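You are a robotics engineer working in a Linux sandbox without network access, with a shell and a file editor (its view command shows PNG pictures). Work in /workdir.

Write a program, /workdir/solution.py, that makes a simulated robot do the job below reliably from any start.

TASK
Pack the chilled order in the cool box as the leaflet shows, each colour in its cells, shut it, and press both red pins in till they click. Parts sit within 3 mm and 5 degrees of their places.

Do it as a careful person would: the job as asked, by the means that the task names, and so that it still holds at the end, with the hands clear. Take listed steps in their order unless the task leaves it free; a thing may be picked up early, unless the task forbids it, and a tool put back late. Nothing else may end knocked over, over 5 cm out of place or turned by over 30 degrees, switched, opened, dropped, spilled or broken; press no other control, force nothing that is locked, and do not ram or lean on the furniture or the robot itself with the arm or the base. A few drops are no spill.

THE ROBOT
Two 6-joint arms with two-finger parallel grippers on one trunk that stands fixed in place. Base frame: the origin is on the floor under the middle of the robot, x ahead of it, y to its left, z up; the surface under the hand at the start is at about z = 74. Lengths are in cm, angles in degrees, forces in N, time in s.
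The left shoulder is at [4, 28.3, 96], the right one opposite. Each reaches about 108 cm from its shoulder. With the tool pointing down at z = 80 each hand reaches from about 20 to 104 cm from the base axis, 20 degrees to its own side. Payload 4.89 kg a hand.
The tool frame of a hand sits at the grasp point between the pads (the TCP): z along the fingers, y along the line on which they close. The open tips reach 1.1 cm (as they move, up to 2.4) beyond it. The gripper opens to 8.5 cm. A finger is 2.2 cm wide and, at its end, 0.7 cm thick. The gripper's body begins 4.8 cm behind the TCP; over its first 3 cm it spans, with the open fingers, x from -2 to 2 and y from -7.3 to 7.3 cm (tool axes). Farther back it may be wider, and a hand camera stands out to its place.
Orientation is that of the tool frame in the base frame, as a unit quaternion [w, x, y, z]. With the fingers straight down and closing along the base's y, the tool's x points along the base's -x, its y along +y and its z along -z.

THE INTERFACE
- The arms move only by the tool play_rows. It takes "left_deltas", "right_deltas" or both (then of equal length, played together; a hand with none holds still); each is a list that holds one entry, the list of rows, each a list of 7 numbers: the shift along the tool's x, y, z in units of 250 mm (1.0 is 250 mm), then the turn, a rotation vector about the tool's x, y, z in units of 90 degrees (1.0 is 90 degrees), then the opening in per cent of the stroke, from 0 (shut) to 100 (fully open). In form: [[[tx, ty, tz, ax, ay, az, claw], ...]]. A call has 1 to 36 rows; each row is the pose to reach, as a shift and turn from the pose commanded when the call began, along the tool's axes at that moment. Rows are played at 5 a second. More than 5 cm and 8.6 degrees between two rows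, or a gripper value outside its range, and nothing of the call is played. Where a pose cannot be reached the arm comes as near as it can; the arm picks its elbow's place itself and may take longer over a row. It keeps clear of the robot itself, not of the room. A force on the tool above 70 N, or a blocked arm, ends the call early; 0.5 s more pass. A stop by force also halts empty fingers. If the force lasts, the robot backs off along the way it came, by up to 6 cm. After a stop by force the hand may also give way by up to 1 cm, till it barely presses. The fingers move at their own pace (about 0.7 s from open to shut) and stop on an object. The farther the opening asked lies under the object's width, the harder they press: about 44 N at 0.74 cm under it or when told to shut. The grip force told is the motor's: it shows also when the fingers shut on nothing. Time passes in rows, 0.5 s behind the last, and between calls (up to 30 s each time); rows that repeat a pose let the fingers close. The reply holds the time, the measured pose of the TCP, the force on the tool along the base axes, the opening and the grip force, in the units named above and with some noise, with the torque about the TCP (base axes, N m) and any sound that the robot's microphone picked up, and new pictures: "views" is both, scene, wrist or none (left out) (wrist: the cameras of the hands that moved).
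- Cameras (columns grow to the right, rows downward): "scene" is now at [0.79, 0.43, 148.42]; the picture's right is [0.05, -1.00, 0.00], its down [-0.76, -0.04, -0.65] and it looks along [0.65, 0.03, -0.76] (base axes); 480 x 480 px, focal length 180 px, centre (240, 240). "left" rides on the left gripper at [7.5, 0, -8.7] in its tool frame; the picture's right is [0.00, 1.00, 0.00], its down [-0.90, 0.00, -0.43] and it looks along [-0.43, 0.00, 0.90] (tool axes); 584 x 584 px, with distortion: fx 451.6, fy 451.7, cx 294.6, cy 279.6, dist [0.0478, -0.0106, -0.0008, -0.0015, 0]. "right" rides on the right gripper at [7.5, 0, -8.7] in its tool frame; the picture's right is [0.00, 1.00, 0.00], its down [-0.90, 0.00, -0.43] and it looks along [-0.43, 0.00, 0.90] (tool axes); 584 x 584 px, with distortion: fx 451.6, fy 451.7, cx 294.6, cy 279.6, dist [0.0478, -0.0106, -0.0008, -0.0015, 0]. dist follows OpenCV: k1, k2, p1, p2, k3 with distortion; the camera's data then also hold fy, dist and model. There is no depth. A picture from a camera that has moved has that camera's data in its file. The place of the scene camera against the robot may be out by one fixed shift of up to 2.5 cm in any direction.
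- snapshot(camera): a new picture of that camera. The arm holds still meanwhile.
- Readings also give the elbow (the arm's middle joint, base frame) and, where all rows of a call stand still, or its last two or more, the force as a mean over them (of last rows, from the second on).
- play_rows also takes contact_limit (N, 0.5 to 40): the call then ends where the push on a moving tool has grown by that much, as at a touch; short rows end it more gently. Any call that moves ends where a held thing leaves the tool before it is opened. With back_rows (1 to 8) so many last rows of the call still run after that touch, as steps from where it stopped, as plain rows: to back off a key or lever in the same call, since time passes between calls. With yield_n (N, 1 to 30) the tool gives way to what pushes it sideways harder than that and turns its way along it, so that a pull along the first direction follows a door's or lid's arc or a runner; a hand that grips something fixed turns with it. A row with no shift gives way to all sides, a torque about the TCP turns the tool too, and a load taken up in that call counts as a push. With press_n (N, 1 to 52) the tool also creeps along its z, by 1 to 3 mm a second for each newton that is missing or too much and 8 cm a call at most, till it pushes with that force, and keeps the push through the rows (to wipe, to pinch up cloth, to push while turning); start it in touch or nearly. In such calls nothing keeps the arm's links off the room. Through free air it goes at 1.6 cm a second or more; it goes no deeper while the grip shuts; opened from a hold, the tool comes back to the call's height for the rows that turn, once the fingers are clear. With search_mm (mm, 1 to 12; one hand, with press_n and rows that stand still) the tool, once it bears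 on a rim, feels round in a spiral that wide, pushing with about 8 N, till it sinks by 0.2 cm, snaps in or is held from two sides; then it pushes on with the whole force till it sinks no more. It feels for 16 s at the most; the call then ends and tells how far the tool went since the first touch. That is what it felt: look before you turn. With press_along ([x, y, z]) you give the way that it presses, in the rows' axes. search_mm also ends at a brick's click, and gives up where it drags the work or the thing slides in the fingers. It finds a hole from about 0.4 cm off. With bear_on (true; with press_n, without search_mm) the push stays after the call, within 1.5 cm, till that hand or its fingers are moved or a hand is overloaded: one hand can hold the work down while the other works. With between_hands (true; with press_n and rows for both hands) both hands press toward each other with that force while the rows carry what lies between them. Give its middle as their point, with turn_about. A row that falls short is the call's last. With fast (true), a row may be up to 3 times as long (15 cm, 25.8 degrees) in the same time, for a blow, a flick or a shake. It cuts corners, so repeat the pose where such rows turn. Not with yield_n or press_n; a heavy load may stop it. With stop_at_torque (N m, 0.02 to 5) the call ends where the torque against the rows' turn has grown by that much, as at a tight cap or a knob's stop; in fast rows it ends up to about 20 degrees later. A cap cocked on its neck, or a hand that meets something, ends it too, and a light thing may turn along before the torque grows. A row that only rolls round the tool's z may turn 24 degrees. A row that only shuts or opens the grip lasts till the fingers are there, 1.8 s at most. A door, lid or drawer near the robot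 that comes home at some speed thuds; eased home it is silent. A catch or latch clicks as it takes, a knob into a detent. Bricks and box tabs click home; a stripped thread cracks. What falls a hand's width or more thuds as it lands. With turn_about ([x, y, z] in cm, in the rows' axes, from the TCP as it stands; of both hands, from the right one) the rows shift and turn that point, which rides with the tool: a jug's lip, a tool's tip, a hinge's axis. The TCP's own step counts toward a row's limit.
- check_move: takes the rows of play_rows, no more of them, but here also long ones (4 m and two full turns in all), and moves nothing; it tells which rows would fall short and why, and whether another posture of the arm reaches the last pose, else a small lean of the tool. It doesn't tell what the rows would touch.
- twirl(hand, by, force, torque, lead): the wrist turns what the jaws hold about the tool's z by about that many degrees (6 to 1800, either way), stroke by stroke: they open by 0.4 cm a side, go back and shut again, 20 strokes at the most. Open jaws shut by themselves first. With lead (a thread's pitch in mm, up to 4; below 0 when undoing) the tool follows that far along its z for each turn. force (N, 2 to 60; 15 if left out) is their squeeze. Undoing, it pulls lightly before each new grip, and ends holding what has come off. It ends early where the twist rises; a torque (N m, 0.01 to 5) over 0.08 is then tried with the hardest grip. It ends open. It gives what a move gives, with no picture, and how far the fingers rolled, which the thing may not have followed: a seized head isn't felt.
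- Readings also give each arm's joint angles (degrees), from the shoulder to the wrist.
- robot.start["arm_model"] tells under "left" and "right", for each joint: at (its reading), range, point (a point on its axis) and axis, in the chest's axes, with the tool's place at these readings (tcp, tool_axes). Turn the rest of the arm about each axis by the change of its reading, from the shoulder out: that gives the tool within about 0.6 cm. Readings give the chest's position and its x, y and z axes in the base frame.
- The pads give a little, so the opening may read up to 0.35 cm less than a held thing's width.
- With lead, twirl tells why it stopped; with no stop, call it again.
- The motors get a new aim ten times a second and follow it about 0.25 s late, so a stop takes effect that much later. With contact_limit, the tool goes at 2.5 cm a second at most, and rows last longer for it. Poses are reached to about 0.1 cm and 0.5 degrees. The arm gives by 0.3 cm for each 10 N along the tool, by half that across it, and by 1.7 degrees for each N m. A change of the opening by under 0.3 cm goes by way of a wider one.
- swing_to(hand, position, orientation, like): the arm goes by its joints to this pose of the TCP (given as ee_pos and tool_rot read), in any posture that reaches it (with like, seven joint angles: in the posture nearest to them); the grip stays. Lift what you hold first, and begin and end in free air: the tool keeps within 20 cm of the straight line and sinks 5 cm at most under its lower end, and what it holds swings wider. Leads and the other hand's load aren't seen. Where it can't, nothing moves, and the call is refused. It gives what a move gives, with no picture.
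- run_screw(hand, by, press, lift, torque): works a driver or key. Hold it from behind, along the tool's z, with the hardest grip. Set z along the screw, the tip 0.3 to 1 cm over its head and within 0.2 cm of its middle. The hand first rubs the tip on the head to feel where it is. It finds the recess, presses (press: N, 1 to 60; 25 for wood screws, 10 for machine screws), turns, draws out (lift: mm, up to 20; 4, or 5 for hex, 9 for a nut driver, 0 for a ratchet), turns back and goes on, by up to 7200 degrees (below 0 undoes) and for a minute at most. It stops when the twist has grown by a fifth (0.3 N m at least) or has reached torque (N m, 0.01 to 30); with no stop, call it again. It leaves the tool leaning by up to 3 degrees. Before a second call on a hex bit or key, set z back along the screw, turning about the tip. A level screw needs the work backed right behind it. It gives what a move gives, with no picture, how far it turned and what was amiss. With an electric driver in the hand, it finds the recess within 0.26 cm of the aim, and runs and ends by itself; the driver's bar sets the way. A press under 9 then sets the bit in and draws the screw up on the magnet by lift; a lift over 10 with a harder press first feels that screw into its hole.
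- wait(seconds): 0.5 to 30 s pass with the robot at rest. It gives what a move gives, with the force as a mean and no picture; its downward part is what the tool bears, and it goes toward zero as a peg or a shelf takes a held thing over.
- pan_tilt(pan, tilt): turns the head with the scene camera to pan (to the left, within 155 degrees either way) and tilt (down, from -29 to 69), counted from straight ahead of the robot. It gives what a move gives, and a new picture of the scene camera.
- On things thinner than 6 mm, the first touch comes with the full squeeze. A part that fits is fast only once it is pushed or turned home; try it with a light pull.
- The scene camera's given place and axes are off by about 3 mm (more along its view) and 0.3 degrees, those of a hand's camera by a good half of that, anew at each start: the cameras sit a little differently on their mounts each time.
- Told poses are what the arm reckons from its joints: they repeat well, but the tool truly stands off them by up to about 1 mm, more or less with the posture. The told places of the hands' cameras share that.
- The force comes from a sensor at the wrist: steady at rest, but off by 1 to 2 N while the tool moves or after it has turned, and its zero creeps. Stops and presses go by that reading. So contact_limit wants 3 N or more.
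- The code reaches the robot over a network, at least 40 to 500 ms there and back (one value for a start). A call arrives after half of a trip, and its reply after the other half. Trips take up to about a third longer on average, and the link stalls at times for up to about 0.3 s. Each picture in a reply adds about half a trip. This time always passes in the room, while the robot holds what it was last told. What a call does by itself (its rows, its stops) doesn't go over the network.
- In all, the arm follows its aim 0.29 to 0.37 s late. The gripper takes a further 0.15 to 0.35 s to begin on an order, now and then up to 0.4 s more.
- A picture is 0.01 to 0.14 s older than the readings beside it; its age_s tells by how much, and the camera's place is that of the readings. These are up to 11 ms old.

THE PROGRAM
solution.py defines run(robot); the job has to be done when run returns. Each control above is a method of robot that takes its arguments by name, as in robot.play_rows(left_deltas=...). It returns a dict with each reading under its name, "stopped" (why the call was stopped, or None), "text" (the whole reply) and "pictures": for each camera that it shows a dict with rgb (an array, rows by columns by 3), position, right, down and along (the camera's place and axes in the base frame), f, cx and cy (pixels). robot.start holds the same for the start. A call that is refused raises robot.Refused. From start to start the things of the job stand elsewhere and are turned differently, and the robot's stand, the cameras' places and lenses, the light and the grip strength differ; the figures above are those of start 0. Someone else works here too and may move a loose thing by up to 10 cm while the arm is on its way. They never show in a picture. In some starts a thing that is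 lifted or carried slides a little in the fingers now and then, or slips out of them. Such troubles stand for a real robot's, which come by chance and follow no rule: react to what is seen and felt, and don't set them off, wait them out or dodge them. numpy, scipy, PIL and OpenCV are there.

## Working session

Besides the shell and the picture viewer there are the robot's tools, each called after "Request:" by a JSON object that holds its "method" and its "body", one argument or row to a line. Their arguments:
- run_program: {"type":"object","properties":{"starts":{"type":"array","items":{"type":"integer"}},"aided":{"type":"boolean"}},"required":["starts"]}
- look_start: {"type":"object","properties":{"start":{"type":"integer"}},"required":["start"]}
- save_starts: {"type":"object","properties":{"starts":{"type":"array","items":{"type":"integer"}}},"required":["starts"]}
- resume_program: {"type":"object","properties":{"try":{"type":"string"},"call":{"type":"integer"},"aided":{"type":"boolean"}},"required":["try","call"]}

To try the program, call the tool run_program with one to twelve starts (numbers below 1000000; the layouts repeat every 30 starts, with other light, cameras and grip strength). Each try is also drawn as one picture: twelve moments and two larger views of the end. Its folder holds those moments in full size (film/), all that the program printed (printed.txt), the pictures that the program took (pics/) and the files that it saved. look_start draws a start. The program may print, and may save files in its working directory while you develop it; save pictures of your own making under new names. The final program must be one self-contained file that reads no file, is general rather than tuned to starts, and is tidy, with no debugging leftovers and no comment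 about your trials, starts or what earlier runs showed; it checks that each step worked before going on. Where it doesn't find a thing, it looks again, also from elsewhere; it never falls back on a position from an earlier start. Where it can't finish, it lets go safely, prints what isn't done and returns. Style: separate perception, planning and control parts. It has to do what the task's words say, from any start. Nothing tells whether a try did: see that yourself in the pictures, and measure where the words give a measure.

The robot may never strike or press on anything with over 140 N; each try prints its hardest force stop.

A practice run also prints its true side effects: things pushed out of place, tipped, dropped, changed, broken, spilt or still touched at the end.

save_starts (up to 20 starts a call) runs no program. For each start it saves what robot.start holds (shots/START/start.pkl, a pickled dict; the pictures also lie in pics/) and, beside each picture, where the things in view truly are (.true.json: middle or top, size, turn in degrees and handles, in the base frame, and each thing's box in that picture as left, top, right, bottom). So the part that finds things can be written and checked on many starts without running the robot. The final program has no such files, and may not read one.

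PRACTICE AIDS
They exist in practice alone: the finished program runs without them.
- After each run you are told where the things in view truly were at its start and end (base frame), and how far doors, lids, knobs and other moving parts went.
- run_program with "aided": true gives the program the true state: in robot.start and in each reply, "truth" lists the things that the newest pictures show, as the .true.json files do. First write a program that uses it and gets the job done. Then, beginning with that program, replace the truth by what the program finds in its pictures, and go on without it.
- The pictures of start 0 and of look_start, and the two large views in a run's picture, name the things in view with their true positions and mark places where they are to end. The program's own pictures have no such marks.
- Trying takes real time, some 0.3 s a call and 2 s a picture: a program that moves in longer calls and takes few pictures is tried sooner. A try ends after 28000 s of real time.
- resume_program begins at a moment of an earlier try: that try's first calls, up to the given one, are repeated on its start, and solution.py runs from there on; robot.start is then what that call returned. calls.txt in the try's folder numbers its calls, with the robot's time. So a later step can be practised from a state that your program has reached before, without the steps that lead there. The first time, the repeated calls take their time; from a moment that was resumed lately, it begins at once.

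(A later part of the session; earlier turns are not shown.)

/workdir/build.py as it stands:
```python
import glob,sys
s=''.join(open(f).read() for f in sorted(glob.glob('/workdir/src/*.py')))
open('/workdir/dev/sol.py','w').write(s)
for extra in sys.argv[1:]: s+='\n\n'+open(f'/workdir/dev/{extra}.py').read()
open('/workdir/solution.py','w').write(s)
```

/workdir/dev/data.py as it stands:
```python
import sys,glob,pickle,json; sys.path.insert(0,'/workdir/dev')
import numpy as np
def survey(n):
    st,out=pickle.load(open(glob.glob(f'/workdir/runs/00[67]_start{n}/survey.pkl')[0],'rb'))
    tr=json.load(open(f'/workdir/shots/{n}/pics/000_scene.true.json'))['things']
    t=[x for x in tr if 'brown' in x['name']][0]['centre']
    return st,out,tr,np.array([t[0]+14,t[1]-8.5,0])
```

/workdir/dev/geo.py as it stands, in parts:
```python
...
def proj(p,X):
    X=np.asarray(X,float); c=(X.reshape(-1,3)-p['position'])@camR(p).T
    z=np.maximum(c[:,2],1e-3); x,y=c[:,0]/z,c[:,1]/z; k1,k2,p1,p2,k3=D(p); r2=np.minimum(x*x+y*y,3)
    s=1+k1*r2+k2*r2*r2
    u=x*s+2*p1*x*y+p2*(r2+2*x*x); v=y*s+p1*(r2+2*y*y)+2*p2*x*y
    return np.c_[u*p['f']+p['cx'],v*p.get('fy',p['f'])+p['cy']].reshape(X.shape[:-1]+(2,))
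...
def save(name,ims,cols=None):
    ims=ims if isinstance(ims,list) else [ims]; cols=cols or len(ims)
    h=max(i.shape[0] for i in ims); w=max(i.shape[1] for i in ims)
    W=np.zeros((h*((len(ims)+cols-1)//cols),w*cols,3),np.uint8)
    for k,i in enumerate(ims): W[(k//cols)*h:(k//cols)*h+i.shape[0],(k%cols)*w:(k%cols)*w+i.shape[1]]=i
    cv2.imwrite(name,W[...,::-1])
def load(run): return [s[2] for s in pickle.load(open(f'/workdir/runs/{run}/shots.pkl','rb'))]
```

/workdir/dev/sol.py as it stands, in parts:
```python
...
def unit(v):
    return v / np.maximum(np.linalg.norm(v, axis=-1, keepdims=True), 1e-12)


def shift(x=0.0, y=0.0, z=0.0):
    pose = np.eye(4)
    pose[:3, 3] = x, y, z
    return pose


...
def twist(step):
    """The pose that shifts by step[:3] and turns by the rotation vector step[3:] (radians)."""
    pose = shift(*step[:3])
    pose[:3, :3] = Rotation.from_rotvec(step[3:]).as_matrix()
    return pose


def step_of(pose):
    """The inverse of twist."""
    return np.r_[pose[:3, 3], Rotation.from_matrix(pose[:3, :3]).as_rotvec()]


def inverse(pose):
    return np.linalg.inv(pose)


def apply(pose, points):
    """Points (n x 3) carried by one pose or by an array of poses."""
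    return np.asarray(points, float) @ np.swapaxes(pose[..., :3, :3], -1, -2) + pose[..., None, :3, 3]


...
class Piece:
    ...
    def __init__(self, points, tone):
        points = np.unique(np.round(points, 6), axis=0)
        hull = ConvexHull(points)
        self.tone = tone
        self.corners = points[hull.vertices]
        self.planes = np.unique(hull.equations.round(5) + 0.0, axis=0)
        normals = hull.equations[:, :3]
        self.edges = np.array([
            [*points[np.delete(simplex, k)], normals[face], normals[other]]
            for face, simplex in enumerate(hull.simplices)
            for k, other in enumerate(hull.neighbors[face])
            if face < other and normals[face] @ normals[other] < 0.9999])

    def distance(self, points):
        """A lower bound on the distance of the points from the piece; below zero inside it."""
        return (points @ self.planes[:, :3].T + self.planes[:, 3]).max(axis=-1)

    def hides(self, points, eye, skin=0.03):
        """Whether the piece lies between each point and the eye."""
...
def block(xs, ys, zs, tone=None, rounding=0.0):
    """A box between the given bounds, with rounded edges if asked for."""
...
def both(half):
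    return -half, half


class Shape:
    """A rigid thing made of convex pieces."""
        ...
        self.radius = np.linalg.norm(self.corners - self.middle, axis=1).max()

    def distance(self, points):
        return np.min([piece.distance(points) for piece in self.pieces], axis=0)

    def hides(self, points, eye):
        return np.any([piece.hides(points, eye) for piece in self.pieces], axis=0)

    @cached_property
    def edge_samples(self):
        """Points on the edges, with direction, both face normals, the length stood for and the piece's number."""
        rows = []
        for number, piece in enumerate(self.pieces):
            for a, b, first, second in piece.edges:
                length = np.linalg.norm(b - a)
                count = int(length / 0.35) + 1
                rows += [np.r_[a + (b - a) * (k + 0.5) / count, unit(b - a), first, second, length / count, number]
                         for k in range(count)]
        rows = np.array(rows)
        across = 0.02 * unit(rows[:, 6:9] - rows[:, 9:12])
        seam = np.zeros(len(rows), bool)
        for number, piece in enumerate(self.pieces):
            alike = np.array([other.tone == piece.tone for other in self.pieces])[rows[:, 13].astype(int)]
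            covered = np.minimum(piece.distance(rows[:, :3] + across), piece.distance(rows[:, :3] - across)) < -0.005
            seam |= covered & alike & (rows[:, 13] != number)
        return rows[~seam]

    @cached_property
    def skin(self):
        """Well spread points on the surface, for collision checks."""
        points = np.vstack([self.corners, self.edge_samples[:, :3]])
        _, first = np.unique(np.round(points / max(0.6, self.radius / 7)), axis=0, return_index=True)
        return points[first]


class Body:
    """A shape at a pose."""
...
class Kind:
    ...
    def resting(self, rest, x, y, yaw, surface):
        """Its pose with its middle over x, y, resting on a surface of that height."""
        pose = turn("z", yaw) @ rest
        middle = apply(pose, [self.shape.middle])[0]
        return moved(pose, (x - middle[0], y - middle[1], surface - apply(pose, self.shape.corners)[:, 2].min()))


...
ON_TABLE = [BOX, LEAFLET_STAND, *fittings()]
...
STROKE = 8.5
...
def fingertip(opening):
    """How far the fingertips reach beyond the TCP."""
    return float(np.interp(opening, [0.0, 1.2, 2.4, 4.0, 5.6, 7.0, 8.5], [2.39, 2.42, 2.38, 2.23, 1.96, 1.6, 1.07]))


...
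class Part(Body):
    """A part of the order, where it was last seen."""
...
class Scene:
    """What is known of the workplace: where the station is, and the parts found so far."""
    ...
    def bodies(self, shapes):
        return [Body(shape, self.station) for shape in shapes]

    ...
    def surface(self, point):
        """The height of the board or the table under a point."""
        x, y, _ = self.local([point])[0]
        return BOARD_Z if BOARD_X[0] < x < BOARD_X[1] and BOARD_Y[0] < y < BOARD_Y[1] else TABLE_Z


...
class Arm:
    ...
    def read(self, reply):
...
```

View /tmp/a.png

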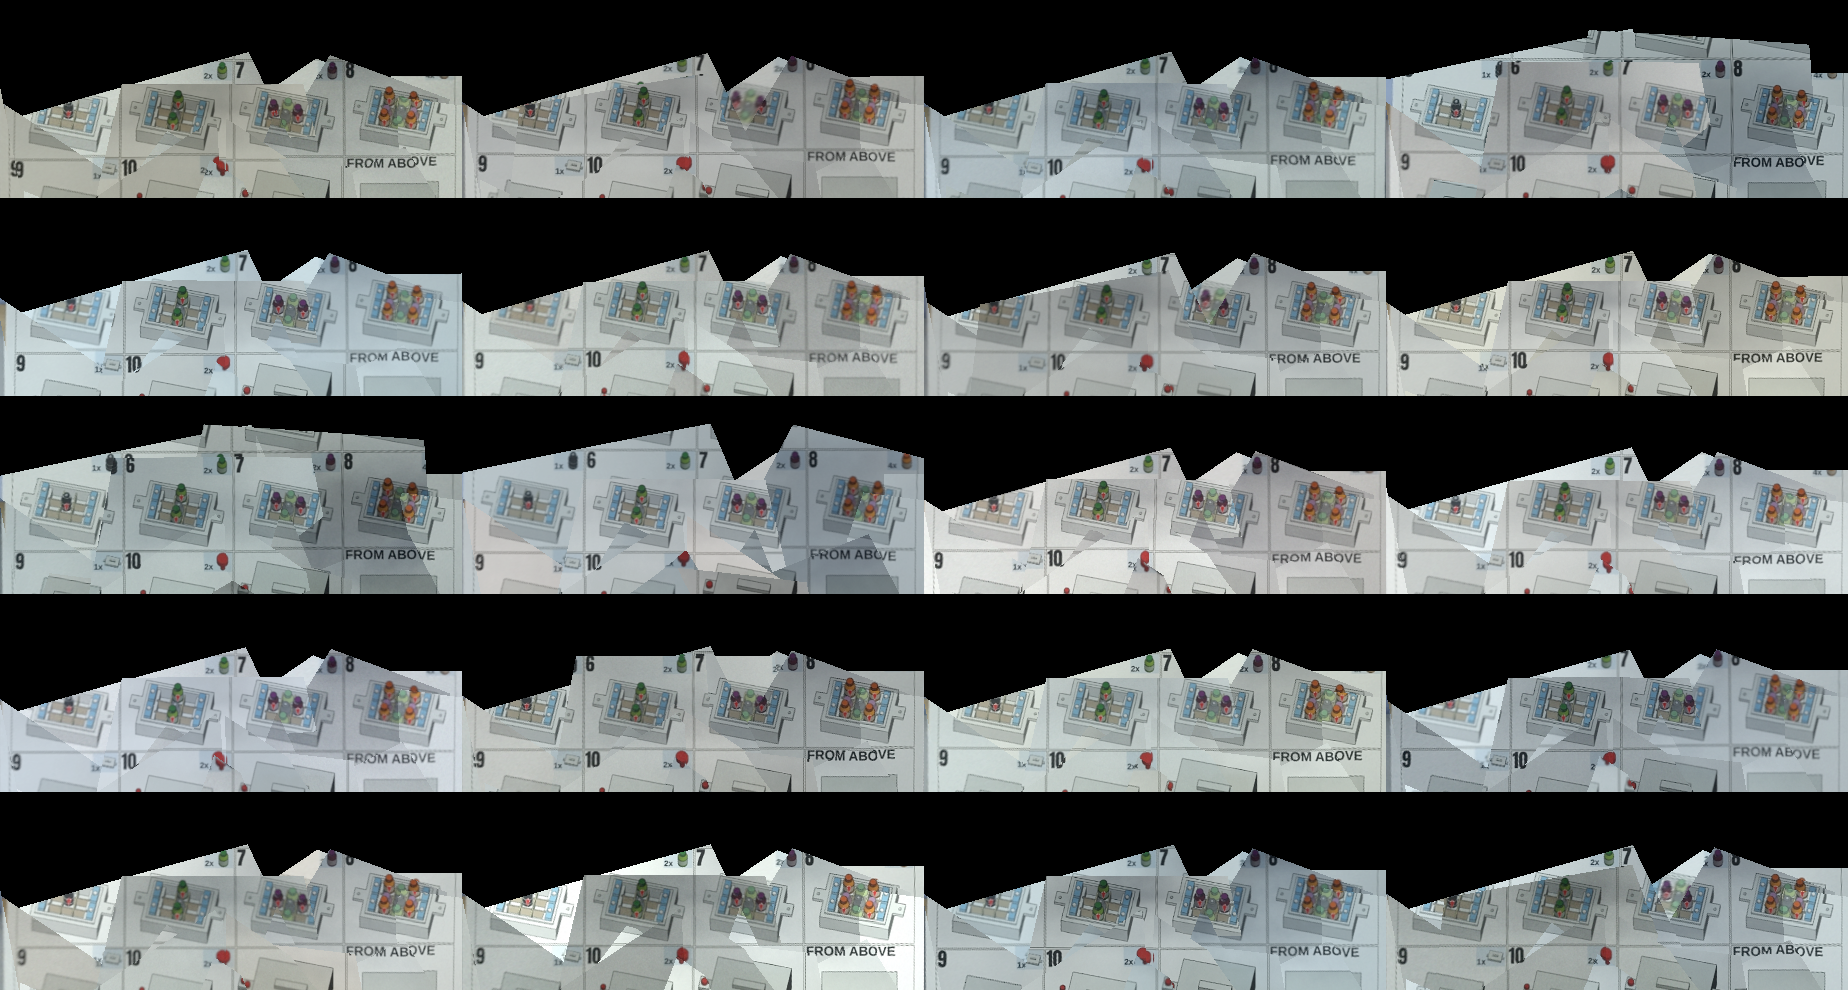

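```bash
cd /workdir && cat > src/30_perception.py <<'EOF'
# ======================================================================================
# Perception: pictures, edge fits, calibration and the search for parts
# ======================================================================================


def told_pose(picture):
    pose = shift(*picture["position"])
    axes = np.array([picture["right"], picture["down"], picture["along"]])
    pose[:3, :3] = Rotation.from_matrix(axes.T).as_matrix()
    return pose


class Camera:
    """What is learnt about one camera: its true seat against the told one, and its colour cast."""

    def __init__(self):
        self.correction = np.eye(4)
        self.cast = np.zeros(3)


class View:
    """One picture, freed of distortion. A hand's picture comes with its tool pose and finger opening."""

    def __init__(self, picture, camera, tool=None, opening=STROKE):
        self.camera, self.tool, self.opening = camera, tool, opening
        self.told = told_pose(picture)
        self.focal = np.array([picture["f"], picture.get("fy", picture["f"])])
        self.centre = np.array([picture["cx"], picture["cy"]])
        lens = np.array([[self.focal[0], 0, self.centre[0]], [0, self.focal[1], self.centre[1]], [0, 0, 1]])
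        rgb = np.asarray(picture["rgb"], np.float32)
        self.size = rgb.shape[1::-1]
        maps = cv2.initUndistortRectifyMap(lens, np.array(picture.get("dist", np.zeros(5))), None, lens, self.size,
                                           cv2.CV_32FC1)
        self.image = cv2.remap(cv2.GaussianBlur(rgb, (0, 0), 0.8), *maps, cv2.INTER_LINEAR, borderValue=(-1e6,) * 3)
        self.clear = (self.image[..., 0] >= 0).astype(np.uint8)
        self.image = np.maximum(self.image, 0.0)
        if tool is not None:
            self.blank_hand()
        self.clear = cv2.erode(self.clear, np.ones((5, 5)), borderValue=0)

    @property
    def pose(self):
        return self.told @ self.camera.correction

    @property
    def eye(self):
        return self.pose[:3, 3]

    def project(self, points, pose=None):
        """The pixels at which points (... x 3) are seen, from the camera's pose or from another one."""
        pose = self.pose if pose is None else pose
        local = (points - pose[:3, 3]) @ pose[:3, :3]
        return local[..., :2] / np.maximum(local[..., 2:], 0.05) * self.focal + self.centre

    def sight(self, pixels):
        """The directions in which pixels (... x 2) look."""
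        flat = (pixels - self.centre) / self.focal
        return unit(np.concatenate([flat, np.ones_like(flat[..., :1])], axis=-1)) @ self.pose[:3, :3].T

    def lookup(self, plane, pixels):
        """The values of a picture plane at the pixels; those outside count as on its border."""
        column, row = np.moveaxis(np.clip(np.rint(pixels), 0, np.subtract(self.size, 1)).astype(int), -1, 0)
        return plane[row, column]

    def paint(self, plane, points, value):
        """Fills the outline of the convex hull of the points."""
        ahead = points[(points - self.eye) @ self.pose[:3, 2] > 0.5]
        if len(ahead) > 2:
            cv2.fillConvexPoly(plane, cv2.convexHull(np.rint(self.project(ahead)).astype(np.int32)), value)

    def blank_hand(self):
        half, tip = self.opening / 2, fingertip(self.opening)
        for s in (-1, 1):
            pad = product(both(1.15), (s * (half - 0.05), s * (half + 0.8)), (tip + 0.05, tip - 4.0))
            back = product(both(0.8), (s * half, s * (half + 1.4)), (tip - 0.8, tip - 4.0))
            links = [(x, s * y, z) for x in both(2.0) for y, z in (
                (half, tip - 4.0), (half + 0.8, tip - 3.4), (half + 3.6, tip - 4.3), (0.4, -5.6), (7.5, -8.0))]
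            for points in (pad, back, links):
                self.paint(self.clear, apply(self.tool, list(points)), 0)


def visible_edges(view, body, screens):
    """Points on those outlines and creases of the body that the view shows, with their directions and lengths."""
    rows = body.shape.edge_samples
    sight = unit(apply(inverse(body.pose), [view.eye]) - rows[:, :3])
    first, second = (np.sum(rows[:, k:k + 3] * sight, axis=1) > 0 for k in (6, 9))
    crease = np.sum(rows[:, 6:9] * rows[:, 9:12], axis=1) < 0.6
    rows = rows[(first != second) | (first & crease)]
    rows = rows[view.lookup(view.clear, view.project(apply(body.pose, rows[:, :3]))) > 0]
    for screen in (body, *screens):
        rows = rows[~screen.hides(apply(body.pose, rows[:, :3]), view.eye)]
    return rows[:, :3], rows[:, 3:6], rows[:, 12]


def match_edges(view, body, screens, reach):
    """Pairs points on the body's edges with edges in the picture up to reach pixels away.

    Returns the points (in the body's frame), the pixels found, their normals and weights, and the weight of
    all points that should have shown an edge."""
    points, directions, lengths = visible_edges(view, body, screens)
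    if len(points) < 3:
        return np.zeros((0, 3)), np.zeros((0, 2)), np.zeros((0, 2)), np.zeros(0), 0.0
    pixels = view.project(apply(body.pose, points))
    run = view.project(apply(body.pose, points + lengths[:, None] * directions)) - pixels
    weights = np.minimum(np.linalg.norm(run, axis=1) / 5, 1.0)
    along = unit(run)
    normals = along[:, ::-1] * (-1, 1)
    step, local = 0.5, min(reach, 3.5)
    offsets = np.arange(-np.ceil(reach + 3), np.ceil(reach + 3) + step / 2, step)
    lines = pixels[:, None] + offsets[:, None] * normals[:, None]
    profile = sum(cv2.remap(view.image, (lines + k * along[:, None]).astype(np.float32), None, cv2.INTER_LINEAR)
                  for k in (-1.5, 0.0, 1.5)) / 3
    strength = np.linalg.norm(np.gradient(profile, step, axis=1) / np.sqrt(profile + 20.0), axis=-1)
    strength *= view.lookup(view.clear, lines)
    expected = np.zeros(len(points))
    if reach > local:
        grid = np.arange(-np.ceil(reach), reach + 1)
        shifts = np.array([d for d in product(grid, grid) if np.hypot(*d) <= reach])
        slots = np.rint((normals @ shifts.T - offsets[0]) / step).astype(int)
        votes = weights @ np.take_along_axis(np.tanh(strength / 1.5), slots, axis=1)
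        expected = normals @ shifts[np.argmax(votes * (1 - 0.1 * np.sum(shifts ** 2, axis=1) / reach ** 2))]
    before, middle, after = strength[:, :-2], strength[:, 1:-1], strength[:, 2:]
    apart = (offsets[1:-1] - expected[:, None]) / local
    peaks = (middle >= before) & (middle > after) & (before * after > 0) & (middle > 0.3) & (np.abs(apart) <= 1)
    best = np.arange(len(points)), np.argmax(peaks * np.sqrt(middle) * np.exp(-apart ** 2), axis=1)
    bend = np.maximum(2 * middle[best] - before[best] - after[best], 1e-6)
    found = pixels + (offsets[1:-1][best[1]] + step * (after[best] - before[best]) / (2 * bend))[:, None] * normals
    good = peaks[best]
    return points[good], found[good], normals[good], weights[good], weights.sum()


def fit_edges(views, body, slack, screens=(), reach=0.6, pivot=None, camera_slack=np.zeros(6)):
    """Moves the body until its edges lie on those in the views, which may be up to reach cm off.

    slack tells how far it may shift (cm) and turn (degrees) along the axes of the pivot, and camera_slack
    the same for the views' camera, whose correction is then changed too.
    Returns the new pose and the share of its edges that the views confirm."""
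    pivot = shift(*body.middle) if pivot is None else pivot
    scale = np.r_[slack, camera_slack] * np.tile(np.repeat([1.0, np.pi / 180], 3), 2)
    free = np.eye(12)[scale > 0] * scale
    first_correction = views[0].camera.correction

    def unpack(x):
        steps = x @ free
        return pivot @ twist(steps[:6]) @ inverse(pivot) @ body.pose, twist(steps[6:])

    def misfit(x, matches):
        pose, change = unpack(x)
        return np.concatenate([np.sum((view.project(apply(pose, points), seat @ change) - found) * normals, axis=1)
                               for view, seat, (points, found, normals, _, _) in zip(views, seats, matches)])

    seats = [view.pose for view in views]
    x = np.zeros(len(free))
    for narrowing in (1.0, 0.4, 0.0, 0.0):
        placed = Body(body.shape, unpack(x)[0])
        matches = [match_edges(view, placed, screens,
                               max(2.5, narrowing * reach * view.focal[0] / np.linalg.norm(placed.middle - view.eye)))
                   for view in views]
        weights = np.concatenate([match[3] for match in matches])
        first = misfit(x, matches)
        slopes = np.stack([(misfit(x + 1e-3 * e, matches) - first) / 1e-3 for e in np.eye(len(x))], axis=1)
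        step = np.zeros(len(x))
        for tolerance in (30.0, 4.0, 2.0, 1.0, 0.7, 0.7)[0 if narrowing else 2:]:
            trust = 0.3 * weights / (1 + ((first + slopes @ step) / tolerance) ** 2)
            step = -np.linalg.solve((slopes.T * trust) @ slopes + np.eye(len(x)), (slopes.T * trust) @ first + x)
        x += step
        if np.any(camera_slack):
            views[0].camera.correction = first_correction @ unpack(x)[1]
    confirmed = weights[np.abs(misfit(x, matches)) < 1.2].sum()
    return unpack(x)[0], confirmed / max(sum(match[4] for match in matches), 1.0)


EOF
cat > dev/viz.py <<'EOF'
import sys; sys.path.insert(0,'/workdir/dev')
import numpy as np, cv2, sol as S
from geo import save
np.set_printoptions(precision=2,suppress=True,linewidth=170)
def overlay(v,bodies,screens=(),sc=1,crop=None,mask=True,gamma=.7):
    im=(255*(v.image.clip(0,255)/255.)**gamma).astype(np.uint8)
    if sc!=1: im=cv2.resize(im,None,fx=sc,fy=sc,interpolation=cv2.INTER_CUBIC if sc>1 else cv2.INTER_AREA)
    if mask:
        cs,_=cv2.findContours(v.clear,cv2.RETR_LIST,cv2.CHAIN_APPROX_SIMPLE); cv2.drawContours(im,[((c+.5)*sc).astype(np.int32) for c in cs],-1,(0,255,255),1)
    U=[]
    for b in bodies:
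        p,_,_=S.visible_edges(v,b,[s for s in screens if s is not b]); uv=v.project(S.apply(b.pose,p)); U.append(uv)
        for u,w in (uv+.5)*sc-.5: cv2.circle(im,(int(round(u)),int(round(w))),1 if sc>1.4 else 0,(255,0,255),-1)
    if crop:
        c=v.project(bodies[0].middle)*sc; im=cv2.getRectSubPix(im,(crop,crop),(float(c[0]),float(c[1])))
    return im[::-1,::-1].copy() if v.tool is not None else im
EOF
cat > dev/t_cal.py <<'EOF'
from viz import *; from data import *; import time
for n in map(int,sys.argv[1:]):
    st,out,tr,c=survey(n); ims=[]
    for side in S.SIDES:
        cam=S.Camera(); V=[S.View(o['pic'],cam,o['tool'],o['width']) for o in out if o['side']==side and o['tag']=='box']
        t=time.time(); b=S.Body(S.BOX,S.shift(*(c+(.4,-.3,0))))
        pose,q=S.fit_edges(V,b,(1,1,.1,.1,.1,1),reach=1.2,camera_slack=(.15,.15,.2,.25,.25,.25))
        d=S.step_of(S.inverse(S.shift(*c+(0,0,82)))@pose@S.shift(z=82)); k=S.step_of(cam.correction)
        print(n,side,'st',d[:3],np.degrees(d[3:]),'cam',k[:3],np.degrees(k[3:]),'q %.2f t %.1f'%(q,time.time()-t),np.array([S.fit_edges([v],S.Body(S.BOX,pose),(.3,.3,0,0,0,.5),reach=.3)[0][:2,3]-pose[:2,3] for v in V]).ravel())
        ims+=[overlay(v,[S.Body(S.BOX,pose)]) for v in V[:2]]
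save('/tmp/a.png',ims,2)
EOF
python3 build.py && python3 dev/t_cal.py 0 1 2 3 4 5 6 7 8 9
```

```text
0 left st [ 0.    0.03 -0.  ] [-0.03  0.02 -0.41] cam [-0.13  0.16 -0.22] [-0.1  -0.32  0.19] q 0.97 t 0.3 [-0.    0.02 -0.   -0.01 -0.    0.    0.01 -0.01]
0 right st [-0.07  0.07 -0.04] [-0.09  0.13  0.06] cam [ 0.03  0.02 -0.2 ] [ 0.08  0.01 -0.05] q 0.96 t 0.2 [-0.01  0.02 -0.01  0.   -0.   -0.02  0.03 -0.  ]
1 left st [0.06 0.   0.1 ] [-0.01  0.02  0.09] cam [-0.01  0.21  0.03] [0.11 0.12 0.07] q 0.98 t 0.2 [-0.   -0.01 -0.01 -0.    0.02 -0.   -0.    0.02]
1 right st [0.08 0.14 0.11] [-0.04  0.09  0.12] cam [-0.08 -0.1   0.37] [0.17 0.09 0.05] q 0.95 t 0.2 [ 0.01  0.01 -0.01 -0.01 -0.01 -0.    0.01  0.  ]
2 left st [0.04 0.05 0.02] [-0.05  0.   -0.04] cam [-0.01  0.11 -0.  ] [-0.22 -0.03  0.14] q 0.96 t 0.2 [-0.    0.01 -0.01 -0.    0.   -0.01  0.01 -0.  ]
2 right st [-0.12  0.17  0.11] [-0.06  0.12 -0.13] cam [-0.06 -0.03  0.52] [-0.01  0.16  0.08] q 0.95 t 0.2 [-0.01  0.   -0.01 -0.01  0.01 -0.01  0.01  0.02]
3 left st [-0.01  0.12  0.05] [ 0.03  0.05 -0.35] cam [-0.1   0.03  0.28] [-0.01  0.19  0.12] q 0.97 t 0.2 [ 0.01 -0.01 -0.    0.    0.01  0.01 -0.02  0.  ]
3 right st [-0.15 -0.11  0.23] [ 0.04  0.14 -0.28] cam [-0.03 -0.1  -0.33] [-0.05 -0.01  0.11] q 0.93 t 0.2 [-0.01 -0.02  0.01  0.01  0.01  0.01 -0.   -0.  ]
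4 left st [-0.12 -0.04  0.03] [-0.04 -0.02 -0.03] cam [0.1  0.08 0.03] [ 0.01 -0.05 -0.04] q 0.98 t 0.2 [-0.  0. -0. -0. -0. -0.  0. -0.]
4 right st [ 0.04 -0.06  0.08] [-0.12  0.11 -0.  ] cam [ 0.09 -0.18  0.18] [-0.1   0.13  0.  ] q 0.95 t 0.2 [-0.   -0.   -0.   -0.    0.   -0.    0.    0.01]
5 left st [ 0.02 -0.02  0.08] [-0.    0.03 -0.16] cam [-0.1  -0.15  0.26] [-0.01 -0.04  0.05] q 0.97 t 0.2 [ 0.  0. -0. -0. -0.  0.  0. -0.]
5 right st [0.03 0.09 0.06] [-0.04  0.19 -0.06] cam [-0.06  0.02  0.32] [0.12 0.26 0.13] q 0.92 t 0.2 [ 0.    0.02 -0.   -0.02 -0.   -0.01 -0.    0.01]
6 left st [ 0.04 -0.01  0.06] [ 0.04  0.   -0.28] cam [-0.    0.03 -0.03] [-0.01  0.03  0.02] q 0.96 t 0.2 [-0.    0.   -0.   -0.01  0.01  0.   -0.    0.  ]
6 right st [0.13 0.1  0.04] [ 0.09  0.12 -0.  ] cam [-0.1  -0.    0.11] [-0.11  0.26  0.14] q 0.96 t 0.2 [ 0.   -0.01  0.01 -0.01  0.01  0.02 -0.02  0.  ]
7 left st [ 0.1  -0.06 -0.06] [-0.01 -0.05  0.11] cam [-0.11 -0.09 -0.04] [ 0.1   0.09 -0.04] q 0.98 t 0.2 [ 0.   -0.02  0.01 -0.    0.    0.01 -0.01  0.01]
7 right st [0.08 0.07 0.05] [-0.05  0.15  0.02] cam [ 0.05 -0.05  0.15] [-0.06  0.13 -0.09] q 0.97 t 0.2 [-0.   -0.01 -0.01 -0.    0.01 -0.    0.01  0.01]
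8 left st [ 0.02 -0.05 -0.04] [-0.14  0.   -0.  ] cam [-0.05  0.01 -0.13] [0.11 0.04 0.02] q 0.97 t 0.2 [ 0.    0.   -0.    0.01 -0.01 -0.    0.   -0.  ]
8 right st [0.01 0.1  0.2 ] [ 0.04  0.07 -0.01] cam [-0.13 -0.03  0.01] [0.1  0.2  0.23] q 0.93 t 0.2 [-0.   -0.02 -0.    0.01  0.    0.02 -0.   -0.  ]
9 left st [-0.08  0.09  0.05] [ 0.03 -0.05 -0.1 ] cam [-0.1   0.17 -0.3 ] [ 0.25  0.03 -0.01] q 0.98 t 0.2 [-0.   -0.   -0.01  0.    0.01 -0.01  0.    0.01]
9 right st [-0.05 -0.13  0.27] [-0.01 -0.07  0.08] cam [-0.08  0.02  0.41] [-0.02  0.03 -0.03] q 0.92 t 0.2 [-0.01  0.01 -0.01  0.    0.   -0.01  0.02  0.  ]
```

View /tmp/a.png

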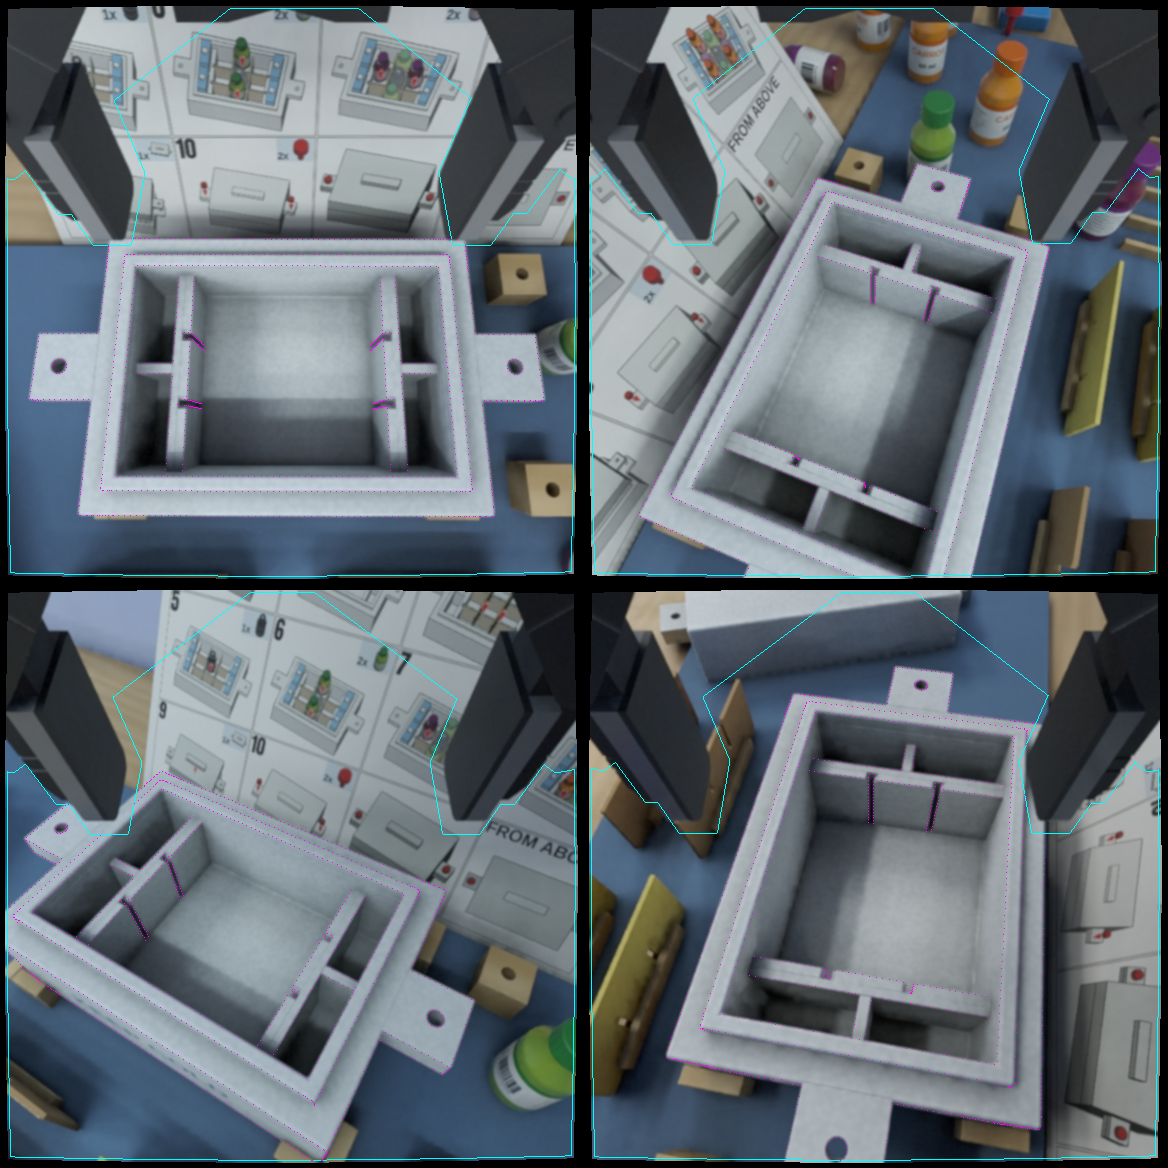

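```bash
cd /workdir && python3 - <<'EOF'
import re
p='src/10_geometry.py'; s=open(p).read()
s=s.replace("""        self.planes = np.unique(hull.equations.round(5) + 0.0, axis=0)
        normals = hull.equations[:, :3]
""","""        self.planes = np.unique(hull.equations.round(5) + 0.0, axis=0)
        self.facets = points[hull.simplices]
        self.normals = normals = hull.equations[:, :3]
""")
s=s.replace('''    @cached_property
    def skin(self):''','''    @cached_property
    def patches(self):
        """The outer surface in equal patches: their places, normals and tones, and the area of one."""
        facets = np.vstack([piece.facets for piece in self.pieces])
        normals = np.vstack([piece.normals for piece in self.pieces])
        tones = np.concatenate([[piece.tone] * len(piece.facets) for piece in self.pieces])
        areas = np.linalg.norm(np.cross(facets[:, 1] - facets[:, 0], facets[:, 2] - facets[:, 0]), axis=1) / 2
        count = 1500
        chance = np.random.default_rng(0)
        chosen = chance.choice(len(facets), count, p=areas / areas.sum())
        places = np.einsum("nk,nkj->nj", chance.dirichlet(np.ones(3), count), facets[chosen])
        outer = np.flatnonzero(self.distance(places + 0.03 * normals[chosen]) > 0.0)
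        spread, apart = [], np.full(len(outer), np.inf)
        for _ in range(160):
            spread.append(outer[np.argmax(apart)])
            apart = np.minimum(apart, np.linalg.norm(places[outer] - places[spread[-1]], axis=1))
        area = areas.sum() * len(outer) / count / len(spread)
        return places[spread], normals[chosen][spread], tones[chosen][spread], area

    @cached_property
    def skin(self):''')
open(p,'w').write(s)
EOF
cat >> dev/data.py <<'EOF'
import sol as S
KIND={'carrot':S.CARROT,'kale':S.KALE,'beet':S.BEET,'temper':S.LOGGER,'ice':S.ICE,'brown':S.BROWN,'yellow':S.YELLOW,'cool box lid':S.LID}
def kind_of(t): return next(k for n,k in KIND.items() if t['name'].startswith(n))
def calibrated(n):
    st,out,tr,c=survey(n); V=[]; poses=[]
    for side in S.SIDES:
        cam=S.Camera(); W=[(o['tag'],S.View(o['pic'],cam,o['tool'],o['width'])) for o in out if o['side']==side]
        pose,q=S.fit_edges([v for t,v in W if t=='box'],S.Body(S.BOX,S.shift(*c)),(1,1,.1,0,0,1),reach=1.2,camera_slack=(.15,.15,.2,.25,.25,.25))
        poses.append(pose)
        for t,v in W: v.tag=t; v.side=side; V.append(v)
    return st,V,tr,S.Scene(poses[0]@S.twist(S.step_of(S.inverse(poses[0])@poses[1])/2))
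EOF
cat > dev/t_col.py <<'EOF'
from viz import *; from data import *
rows=[]; rng=np.random.default_rng(0)
for n in range(20):
    st,V,tr,sc=calibrated(n); parts=[]; blockers=[]
    for t in tr:
        k=kind_of(t)
        if t['tilt']==0:
            yaw=t['yaw']+(90 if k is S.LID else 0)
            parts.append(S.Part(k,k.resting(S.UPRIGHT,*t['centre'][:2],yaw,t['foot_top_z'][0])))
        else: blockers.append(S.Body(S.Shape(S.block((-5,5),(-5,5),(74,t['foot_top_z'][1]))),S.shift(*t['centre'][:2])))
    bodies=parts+sc.bodies([S.BOX,S.LEAFLET_STAND])+blockers+sc.bodies(S.ON_TABLE[2:])
    for i,v in enumerate(V):
        def take(P,N,tones,own=None):
            ok=(np.sum(S.unit(v.eye-P)*N,1)>.35)&(v.lookup(v.clear,v.project(P))>0)
            P,tones=P[ok],tones[ok]
            for b in bodies:
                if len(P): h=b.hides(P,v.eye); P,tones=P[~h],tones[~h]
            for c,t in zip(v.lookup(v.image,v.project(P)),tones): rows.append((n,i,v.side,str(t),*c))
        for b in parts+sc.bodies([S.BOX]):
            P,N,T,a=b.shape.patches; T=T.astype(object)
            if b.shape is S.BOX: T[:]='box'
            elif b.kind is S.LID: T[:]='lid'
            take(S.apply(b.pose,P),N@b.pose[:3,:3].T,T)
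        P=S.apply(sc.station,np.c_[rng.uniform(-46,28,500),rng.uniform(-59,55,500),np.zeros(500)]); P[:,2]=[sc.surface(p) for p in P]
        take(P,np.tile(S.UP,(500,1)),np.where(P[:,2]>75,'mat','wood'))
pickle.dump(rows,open('/tmp/cols.pkl','wb'))
EOF
python3 build.py && time python3 dev/t_col.py && python3 - <<'EOF'
import pickle,numpy as np,cv2
np.set_printoptions(precision=2,suppress=True,linewidth=170)
R=pickle.load(open('/tmp/cols.pkl','rb'))
n=np.array([r[0] for r in R]);i=np.array([r[1] for r in R]);side=np.array([r[2] for r in R]);T=np.array([r[3] for r in R]);C=np.array([r[4:] for r in R],float)
L=np.log(C+4); ch=np.c_[L[:,0]-L[:,1],L[:,2]-L[:,1]]
ch0=ch.copy()
for k in range(20):
    o=[]
    for s in('left','right'):
        m=(n==k)&(side==s); w=np.median(ch0[m&(T=='box')&(C[:,1]>80)],0); ch[m]-=w
        o+=[w,np.median(ch0[m&(T=='wood')],0)-w,np.median(ch0[m&(T=='mat')],0)-w]
    print(k,*o)
for t in np.unique(T): m=T==t; print(t,m.sum(),np.median(ch[m],0),np.percentile(C[m].max(1),[2,16,50,84,98]))
im=np.full((900,1800,3),255,np.uint8)
col=dict(orange=(255,120,0),green=(0,160,0),purple=(150,0,150),dark=(0,0,0),ice=(0,170,255),brown=(110,60,20),yellow=(210,200,0),wood=(230,190,140),mat=(30,40,160),white=(170,170,170),box=(200,255,200),lid=(255,200,200),hole=(255,255,255))
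for j in np.random.default_rng(0).permutation(len(T)):
    if T[j] in('wood','mat','box','lid') and j%8: continue
    im[int(np.clip(350-ch[j,1]*220,0,899)),int(np.clip(450+ch[j,0]*220,0,899))]=col[T[j]]
    im[int(np.clip(899-(np.log(C[j].max()+4)-2)*240,0,899)),int(np.clip(1350+(ch[j,0]-ch[j,1])*150,900,1799))]=col[T[j]]
cv2.imwrite('/tmp/a.png',cv2.erode(im,np.ones((2,2)))[...,::-1])
EOF
```

```text
0 [-0.05 -0.06] [ 0.21 -0.36] [-0.31  0.27] [-0.08 -0.03] [ 0.22 -0.37] [-0.3   0.27]
1 [-0.06  0.01] [ 0.21 -0.35] [-0.28  0.27] [-0.06  0.  ] [ 0.22 -0.36] [-0.3   0.29]
2 [-0.14  0.07] [ 0.21 -0.33] [-0.32  0.29] [-0.12  0.03] [ 0.22 -0.35] [-0.31  0.3 ]
3 [-0.06  0.02] [ 0.21 -0.33] [-0.28  0.29] [-0.13  0.05] [ 0.21 -0.33] [-0.31  0.3 ]
4 [-0.12  0.05] [ 0.19 -0.3 ] [-0.33  0.26] [-0.16  0.07] [ 0.2  -0.32] [-0.33  0.29]
5 [-0.1   0.01] [ 0.19 -0.33] [-0.31  0.27] [-0.06  0.  ] [ 0.22 -0.35] [-0.3  0.3]
6 [-0.07  0.02] [ 0.21 -0.34] [-0.3   0.29] [-0.08  0.02] [ 0.22 -0.34] [-0.31  0.29]
7 [-0.06  0.  ] [ 0.19 -0.33] [-0.3   0.26] [-0.05 -0.05] [ 0.21 -0.35] [-0.3   0.26]
8 [-0.14  0.03] [ 0.21 -0.34] [-0.31  0.29] [-0.12  0.02] [ 0.22 -0.35] [-0.31  0.3 ]
9 [-0.09  0.05] [ 0.2  -0.32] [-0.3   0.29] [-0.12  0.06] [ 0.22 -0.34] [-0.28  0.3 ]
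10 [-0.05  0.01] [ 0.19 -0.31] [-0.29  0.26] [-0.03  0.01] [ 0.2  -0.33] [-0.3   0.28]
11 [-0.06  0.02] [ 0.19 -0.31] [-0.31  0.27] [-0.09  0.04] [ 0.21 -0.32] [-0.31  0.3 ]
12 [-0.1   0.09] [ 0.19 -0.3 ] [-0.32  0.28] [-0.08  0.07] [ 0.21 -0.32] [-0.31  0.3 ]
13 [-0.09  0.01] [ 0.2  -0.33] [-0.3   0.28] [-0.09  0.02] [ 0.22 -0.35] [-0.3   0.29]
14 [-0.11  0.02] [ 0.19 -0.32] [-0.31  0.27] [-0.09 -0.02] [ 0.2  -0.33] [-0.31  0.29]
15 [-0.12  0.07] [ 0.2  -0.33] [-0.34  0.3 ] [-0.12  0.07] [ 0.22 -0.33] [-0.31  0.31]
16 [-0.09  0.01] [ 0.2  -0.33] [-0.31  0.28] [-0.07 -0.  ] [ 0.21 -0.33] [-0.29  0.3 ]
17 [-0.09  0.  ] [ 0.2  -0.34] [-0.31  0.28] [-0.09  0.  ] [ 0.21 -0.34] [-0.29  0.28]
18 [-0.11  0.03] [ 0.21 -0.34] [-0.32  0.29] [-0.15  0.06] [ 0.21 -0.34] [-0.31  0.29]
19 [-0.1   0.01] [ 0.21 -0.34] [-0.3   0.28] [-0.12  0.05] [ 0.21 -0.34] [-0.31  0.29]
box 8440 [-0.  0.] [ 20.55  58.73 140.67 180.76 215.97]
brown 14899 [ 0.28 -0.4 ] [ 13.52  33.1   69.51 104.49 136.87]
dark 3352 [-0.03  0.09] [ 11.19  18.07  27.67  41.32 106.06]
green 3240 [-0.32 -0.81] [ 29.27  48.93  77.97 106.21 134.15]
ice 11129 [-0.89  0.44] [ 40.18  70.76 110.54 150.95 191.14]
lid 4861 [0.   0.01] [ 50.05 132.94 172.21 204.62 229.73]
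mat 13886 [-0.31  0.29] [ 20.25  53.07  83.92 108.29 137.82]
orange 8296 [ 0.58 -1.09] [ 40.25  74.59 122.58 156.76 191.44]
purple 6011 [0.81 0.55] [ 19.83  33.77  53.82  80.81 105.67]
white 8686 [ 0.01 -0.01] [ 34.27  61.59 101.29 142.9  194.29]
wood 16172 [ 0.21 -0.33] [ 44.17  89.41 123.88 154.05 182.78]
yellow 13121 [ 0.14 -0.83] [ 22.05  43.2   70.78 122.89 159.31]
real	0m18.547s
user	0m24.714s
sys	0m0.812s
```

View /tmp/a.png

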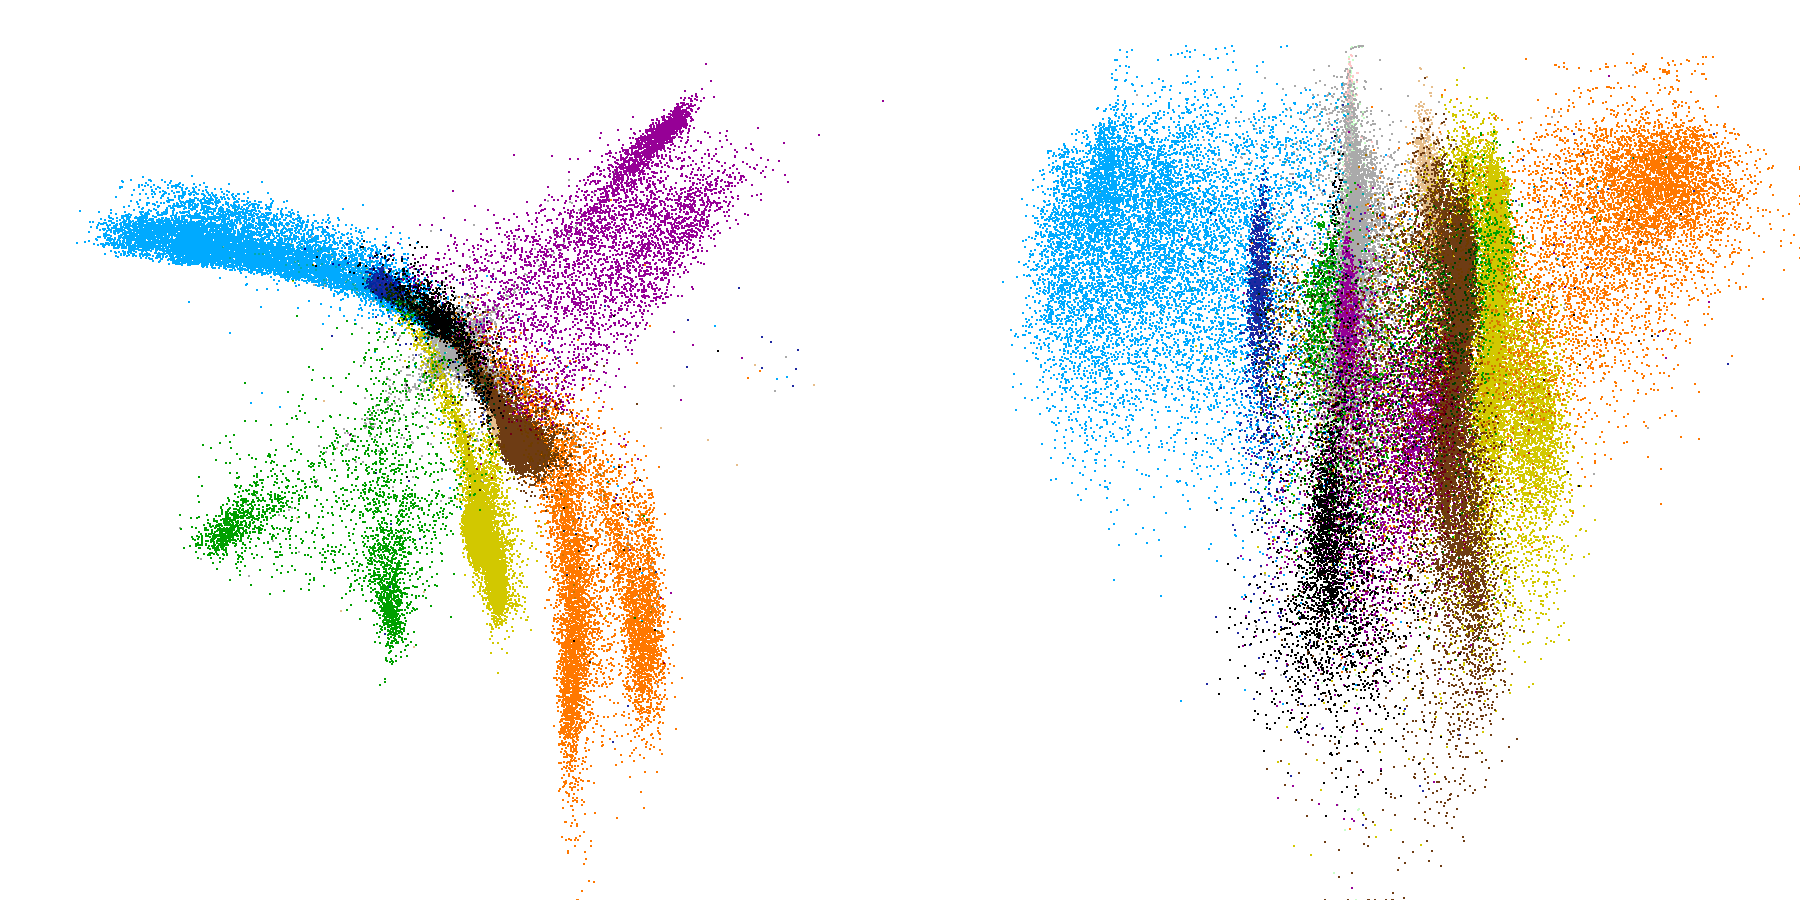

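```bash
cd /workdir && wc -l src/* && ls dev && python3 - <<'EOF'
import sys; sys.path.insert(0,'dev')
from viz import *; from data import *
# scene camera cast / brightness
for n in range(0,20,2):
    st,out,tr,c=survey(n); v=S.View(st['pictures']['scene'],S.Camera())
    o=[]
    for P in ([(0,-8.3,82.6),(-7.6,0,82.6),(7.6,0,82.6),(0,10.8,82.6)],[(-3,-24,75.2),(-11,0,75.2),(-21,25,75.2),(-12,-30,75.2),(-20,-30,75.2)],[(-44,0,74),(-44,30,74),(-44,-30,74),(-35,40,74)]):
        C=np.median(v.lookup(v.image,v.project(np.array(P)+c)),0); L=np.log(C+4); o+=[C.round(),np.array([L[0]-L[1],L[2]-L[1]])]
    print(n,*o,v.eye,v.focal[0].round())
EOF
```

```text
  225 src/10_geometry.py
  265 src/20_models.py
  172 src/30_perception.py
  178 src/40_planning.py
   60 src/50_control.py
  900 total
base.py
data.py
geo.py
kin0.py
m_box.py
m_box2.py
m_it.py
m_lid.py
m_rev.py
m_room.py
m_room2.py
meas.py
mock.py
mont.py
sol.py
survey.py
t_cal.py
t_col.py
t_survey.py
viz.py
0 [127. 140. 140.] [-0.1 -0. ] [43. 64. 81.] [-0.37  0.23] [128. 114.  77.] [ 0.11 -0.38] [  0.79   0.43 148.42] 180.0
2 [102. 118. 123.] [-0.14  0.04] [46. 55. 78.] [-0.17  0.33] [114. 103.  73.] [ 0.1  -0.33] [  0.53  -0.39 148.08] 189.0
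4 [148. 167. 172.] [-0.12  0.03] [ 46.  74. 100.] [-0.44  0.3 ] [146. 136. 104.] [ 0.06 -0.26] [  0.06  -0.02 147.53] 246.0
6 [124. 137. 143.] [-0.1   0.04] [47. 69. 82.] [-0.35  0.17] [134. 119.  85.] [ 0.11 -0.33] [  0.09  -0.24 147.57] 194.0
8 [129. 146. 152.] [-0.12  0.03] [37. 58. 81.] [-0.42  0.31] [121. 111.  78.] [ 0.09 -0.34] [  1.99   1.04 150.48] 210.0
10 [140. 153. 154.] [-0.09  0.  ] [53. 80. 98.] [-0.39  0.2 ] [152. 136.  97.] [ 0.11 -0.33] [ -0.44   0.33 147.03] 208.0
12 [158. 174. 182.] [-0.09  0.04] [45. 71. 98.] [-0.42  0.31] [151. 135. 101.] [ 0.11 -0.28] [  0.13   0.64 147.64] 226.0
14 [172. 189. 190.] [-0.09  0.01] [44. 71. 94.] [-0.44  0.27] [157. 141. 102.] [ 0.1  -0.32] [  1.56   0.91 149.63] 207.0
16 [125. 140. 143.] [-0.11  0.02] [35. 57. 68.] [-0.44  0.17] [118. 107.  77.] [ 0.09 -0.32] [  0.86   1.61 148.69] 236.0
18 [131. 139. 144.] [-0.06  0.03] [42. 58. 77.] [-0.3   0.26] [129. 108.  75.] [ 0.17 -0.35] [  0.15   1.77 147.84] 180.0
```

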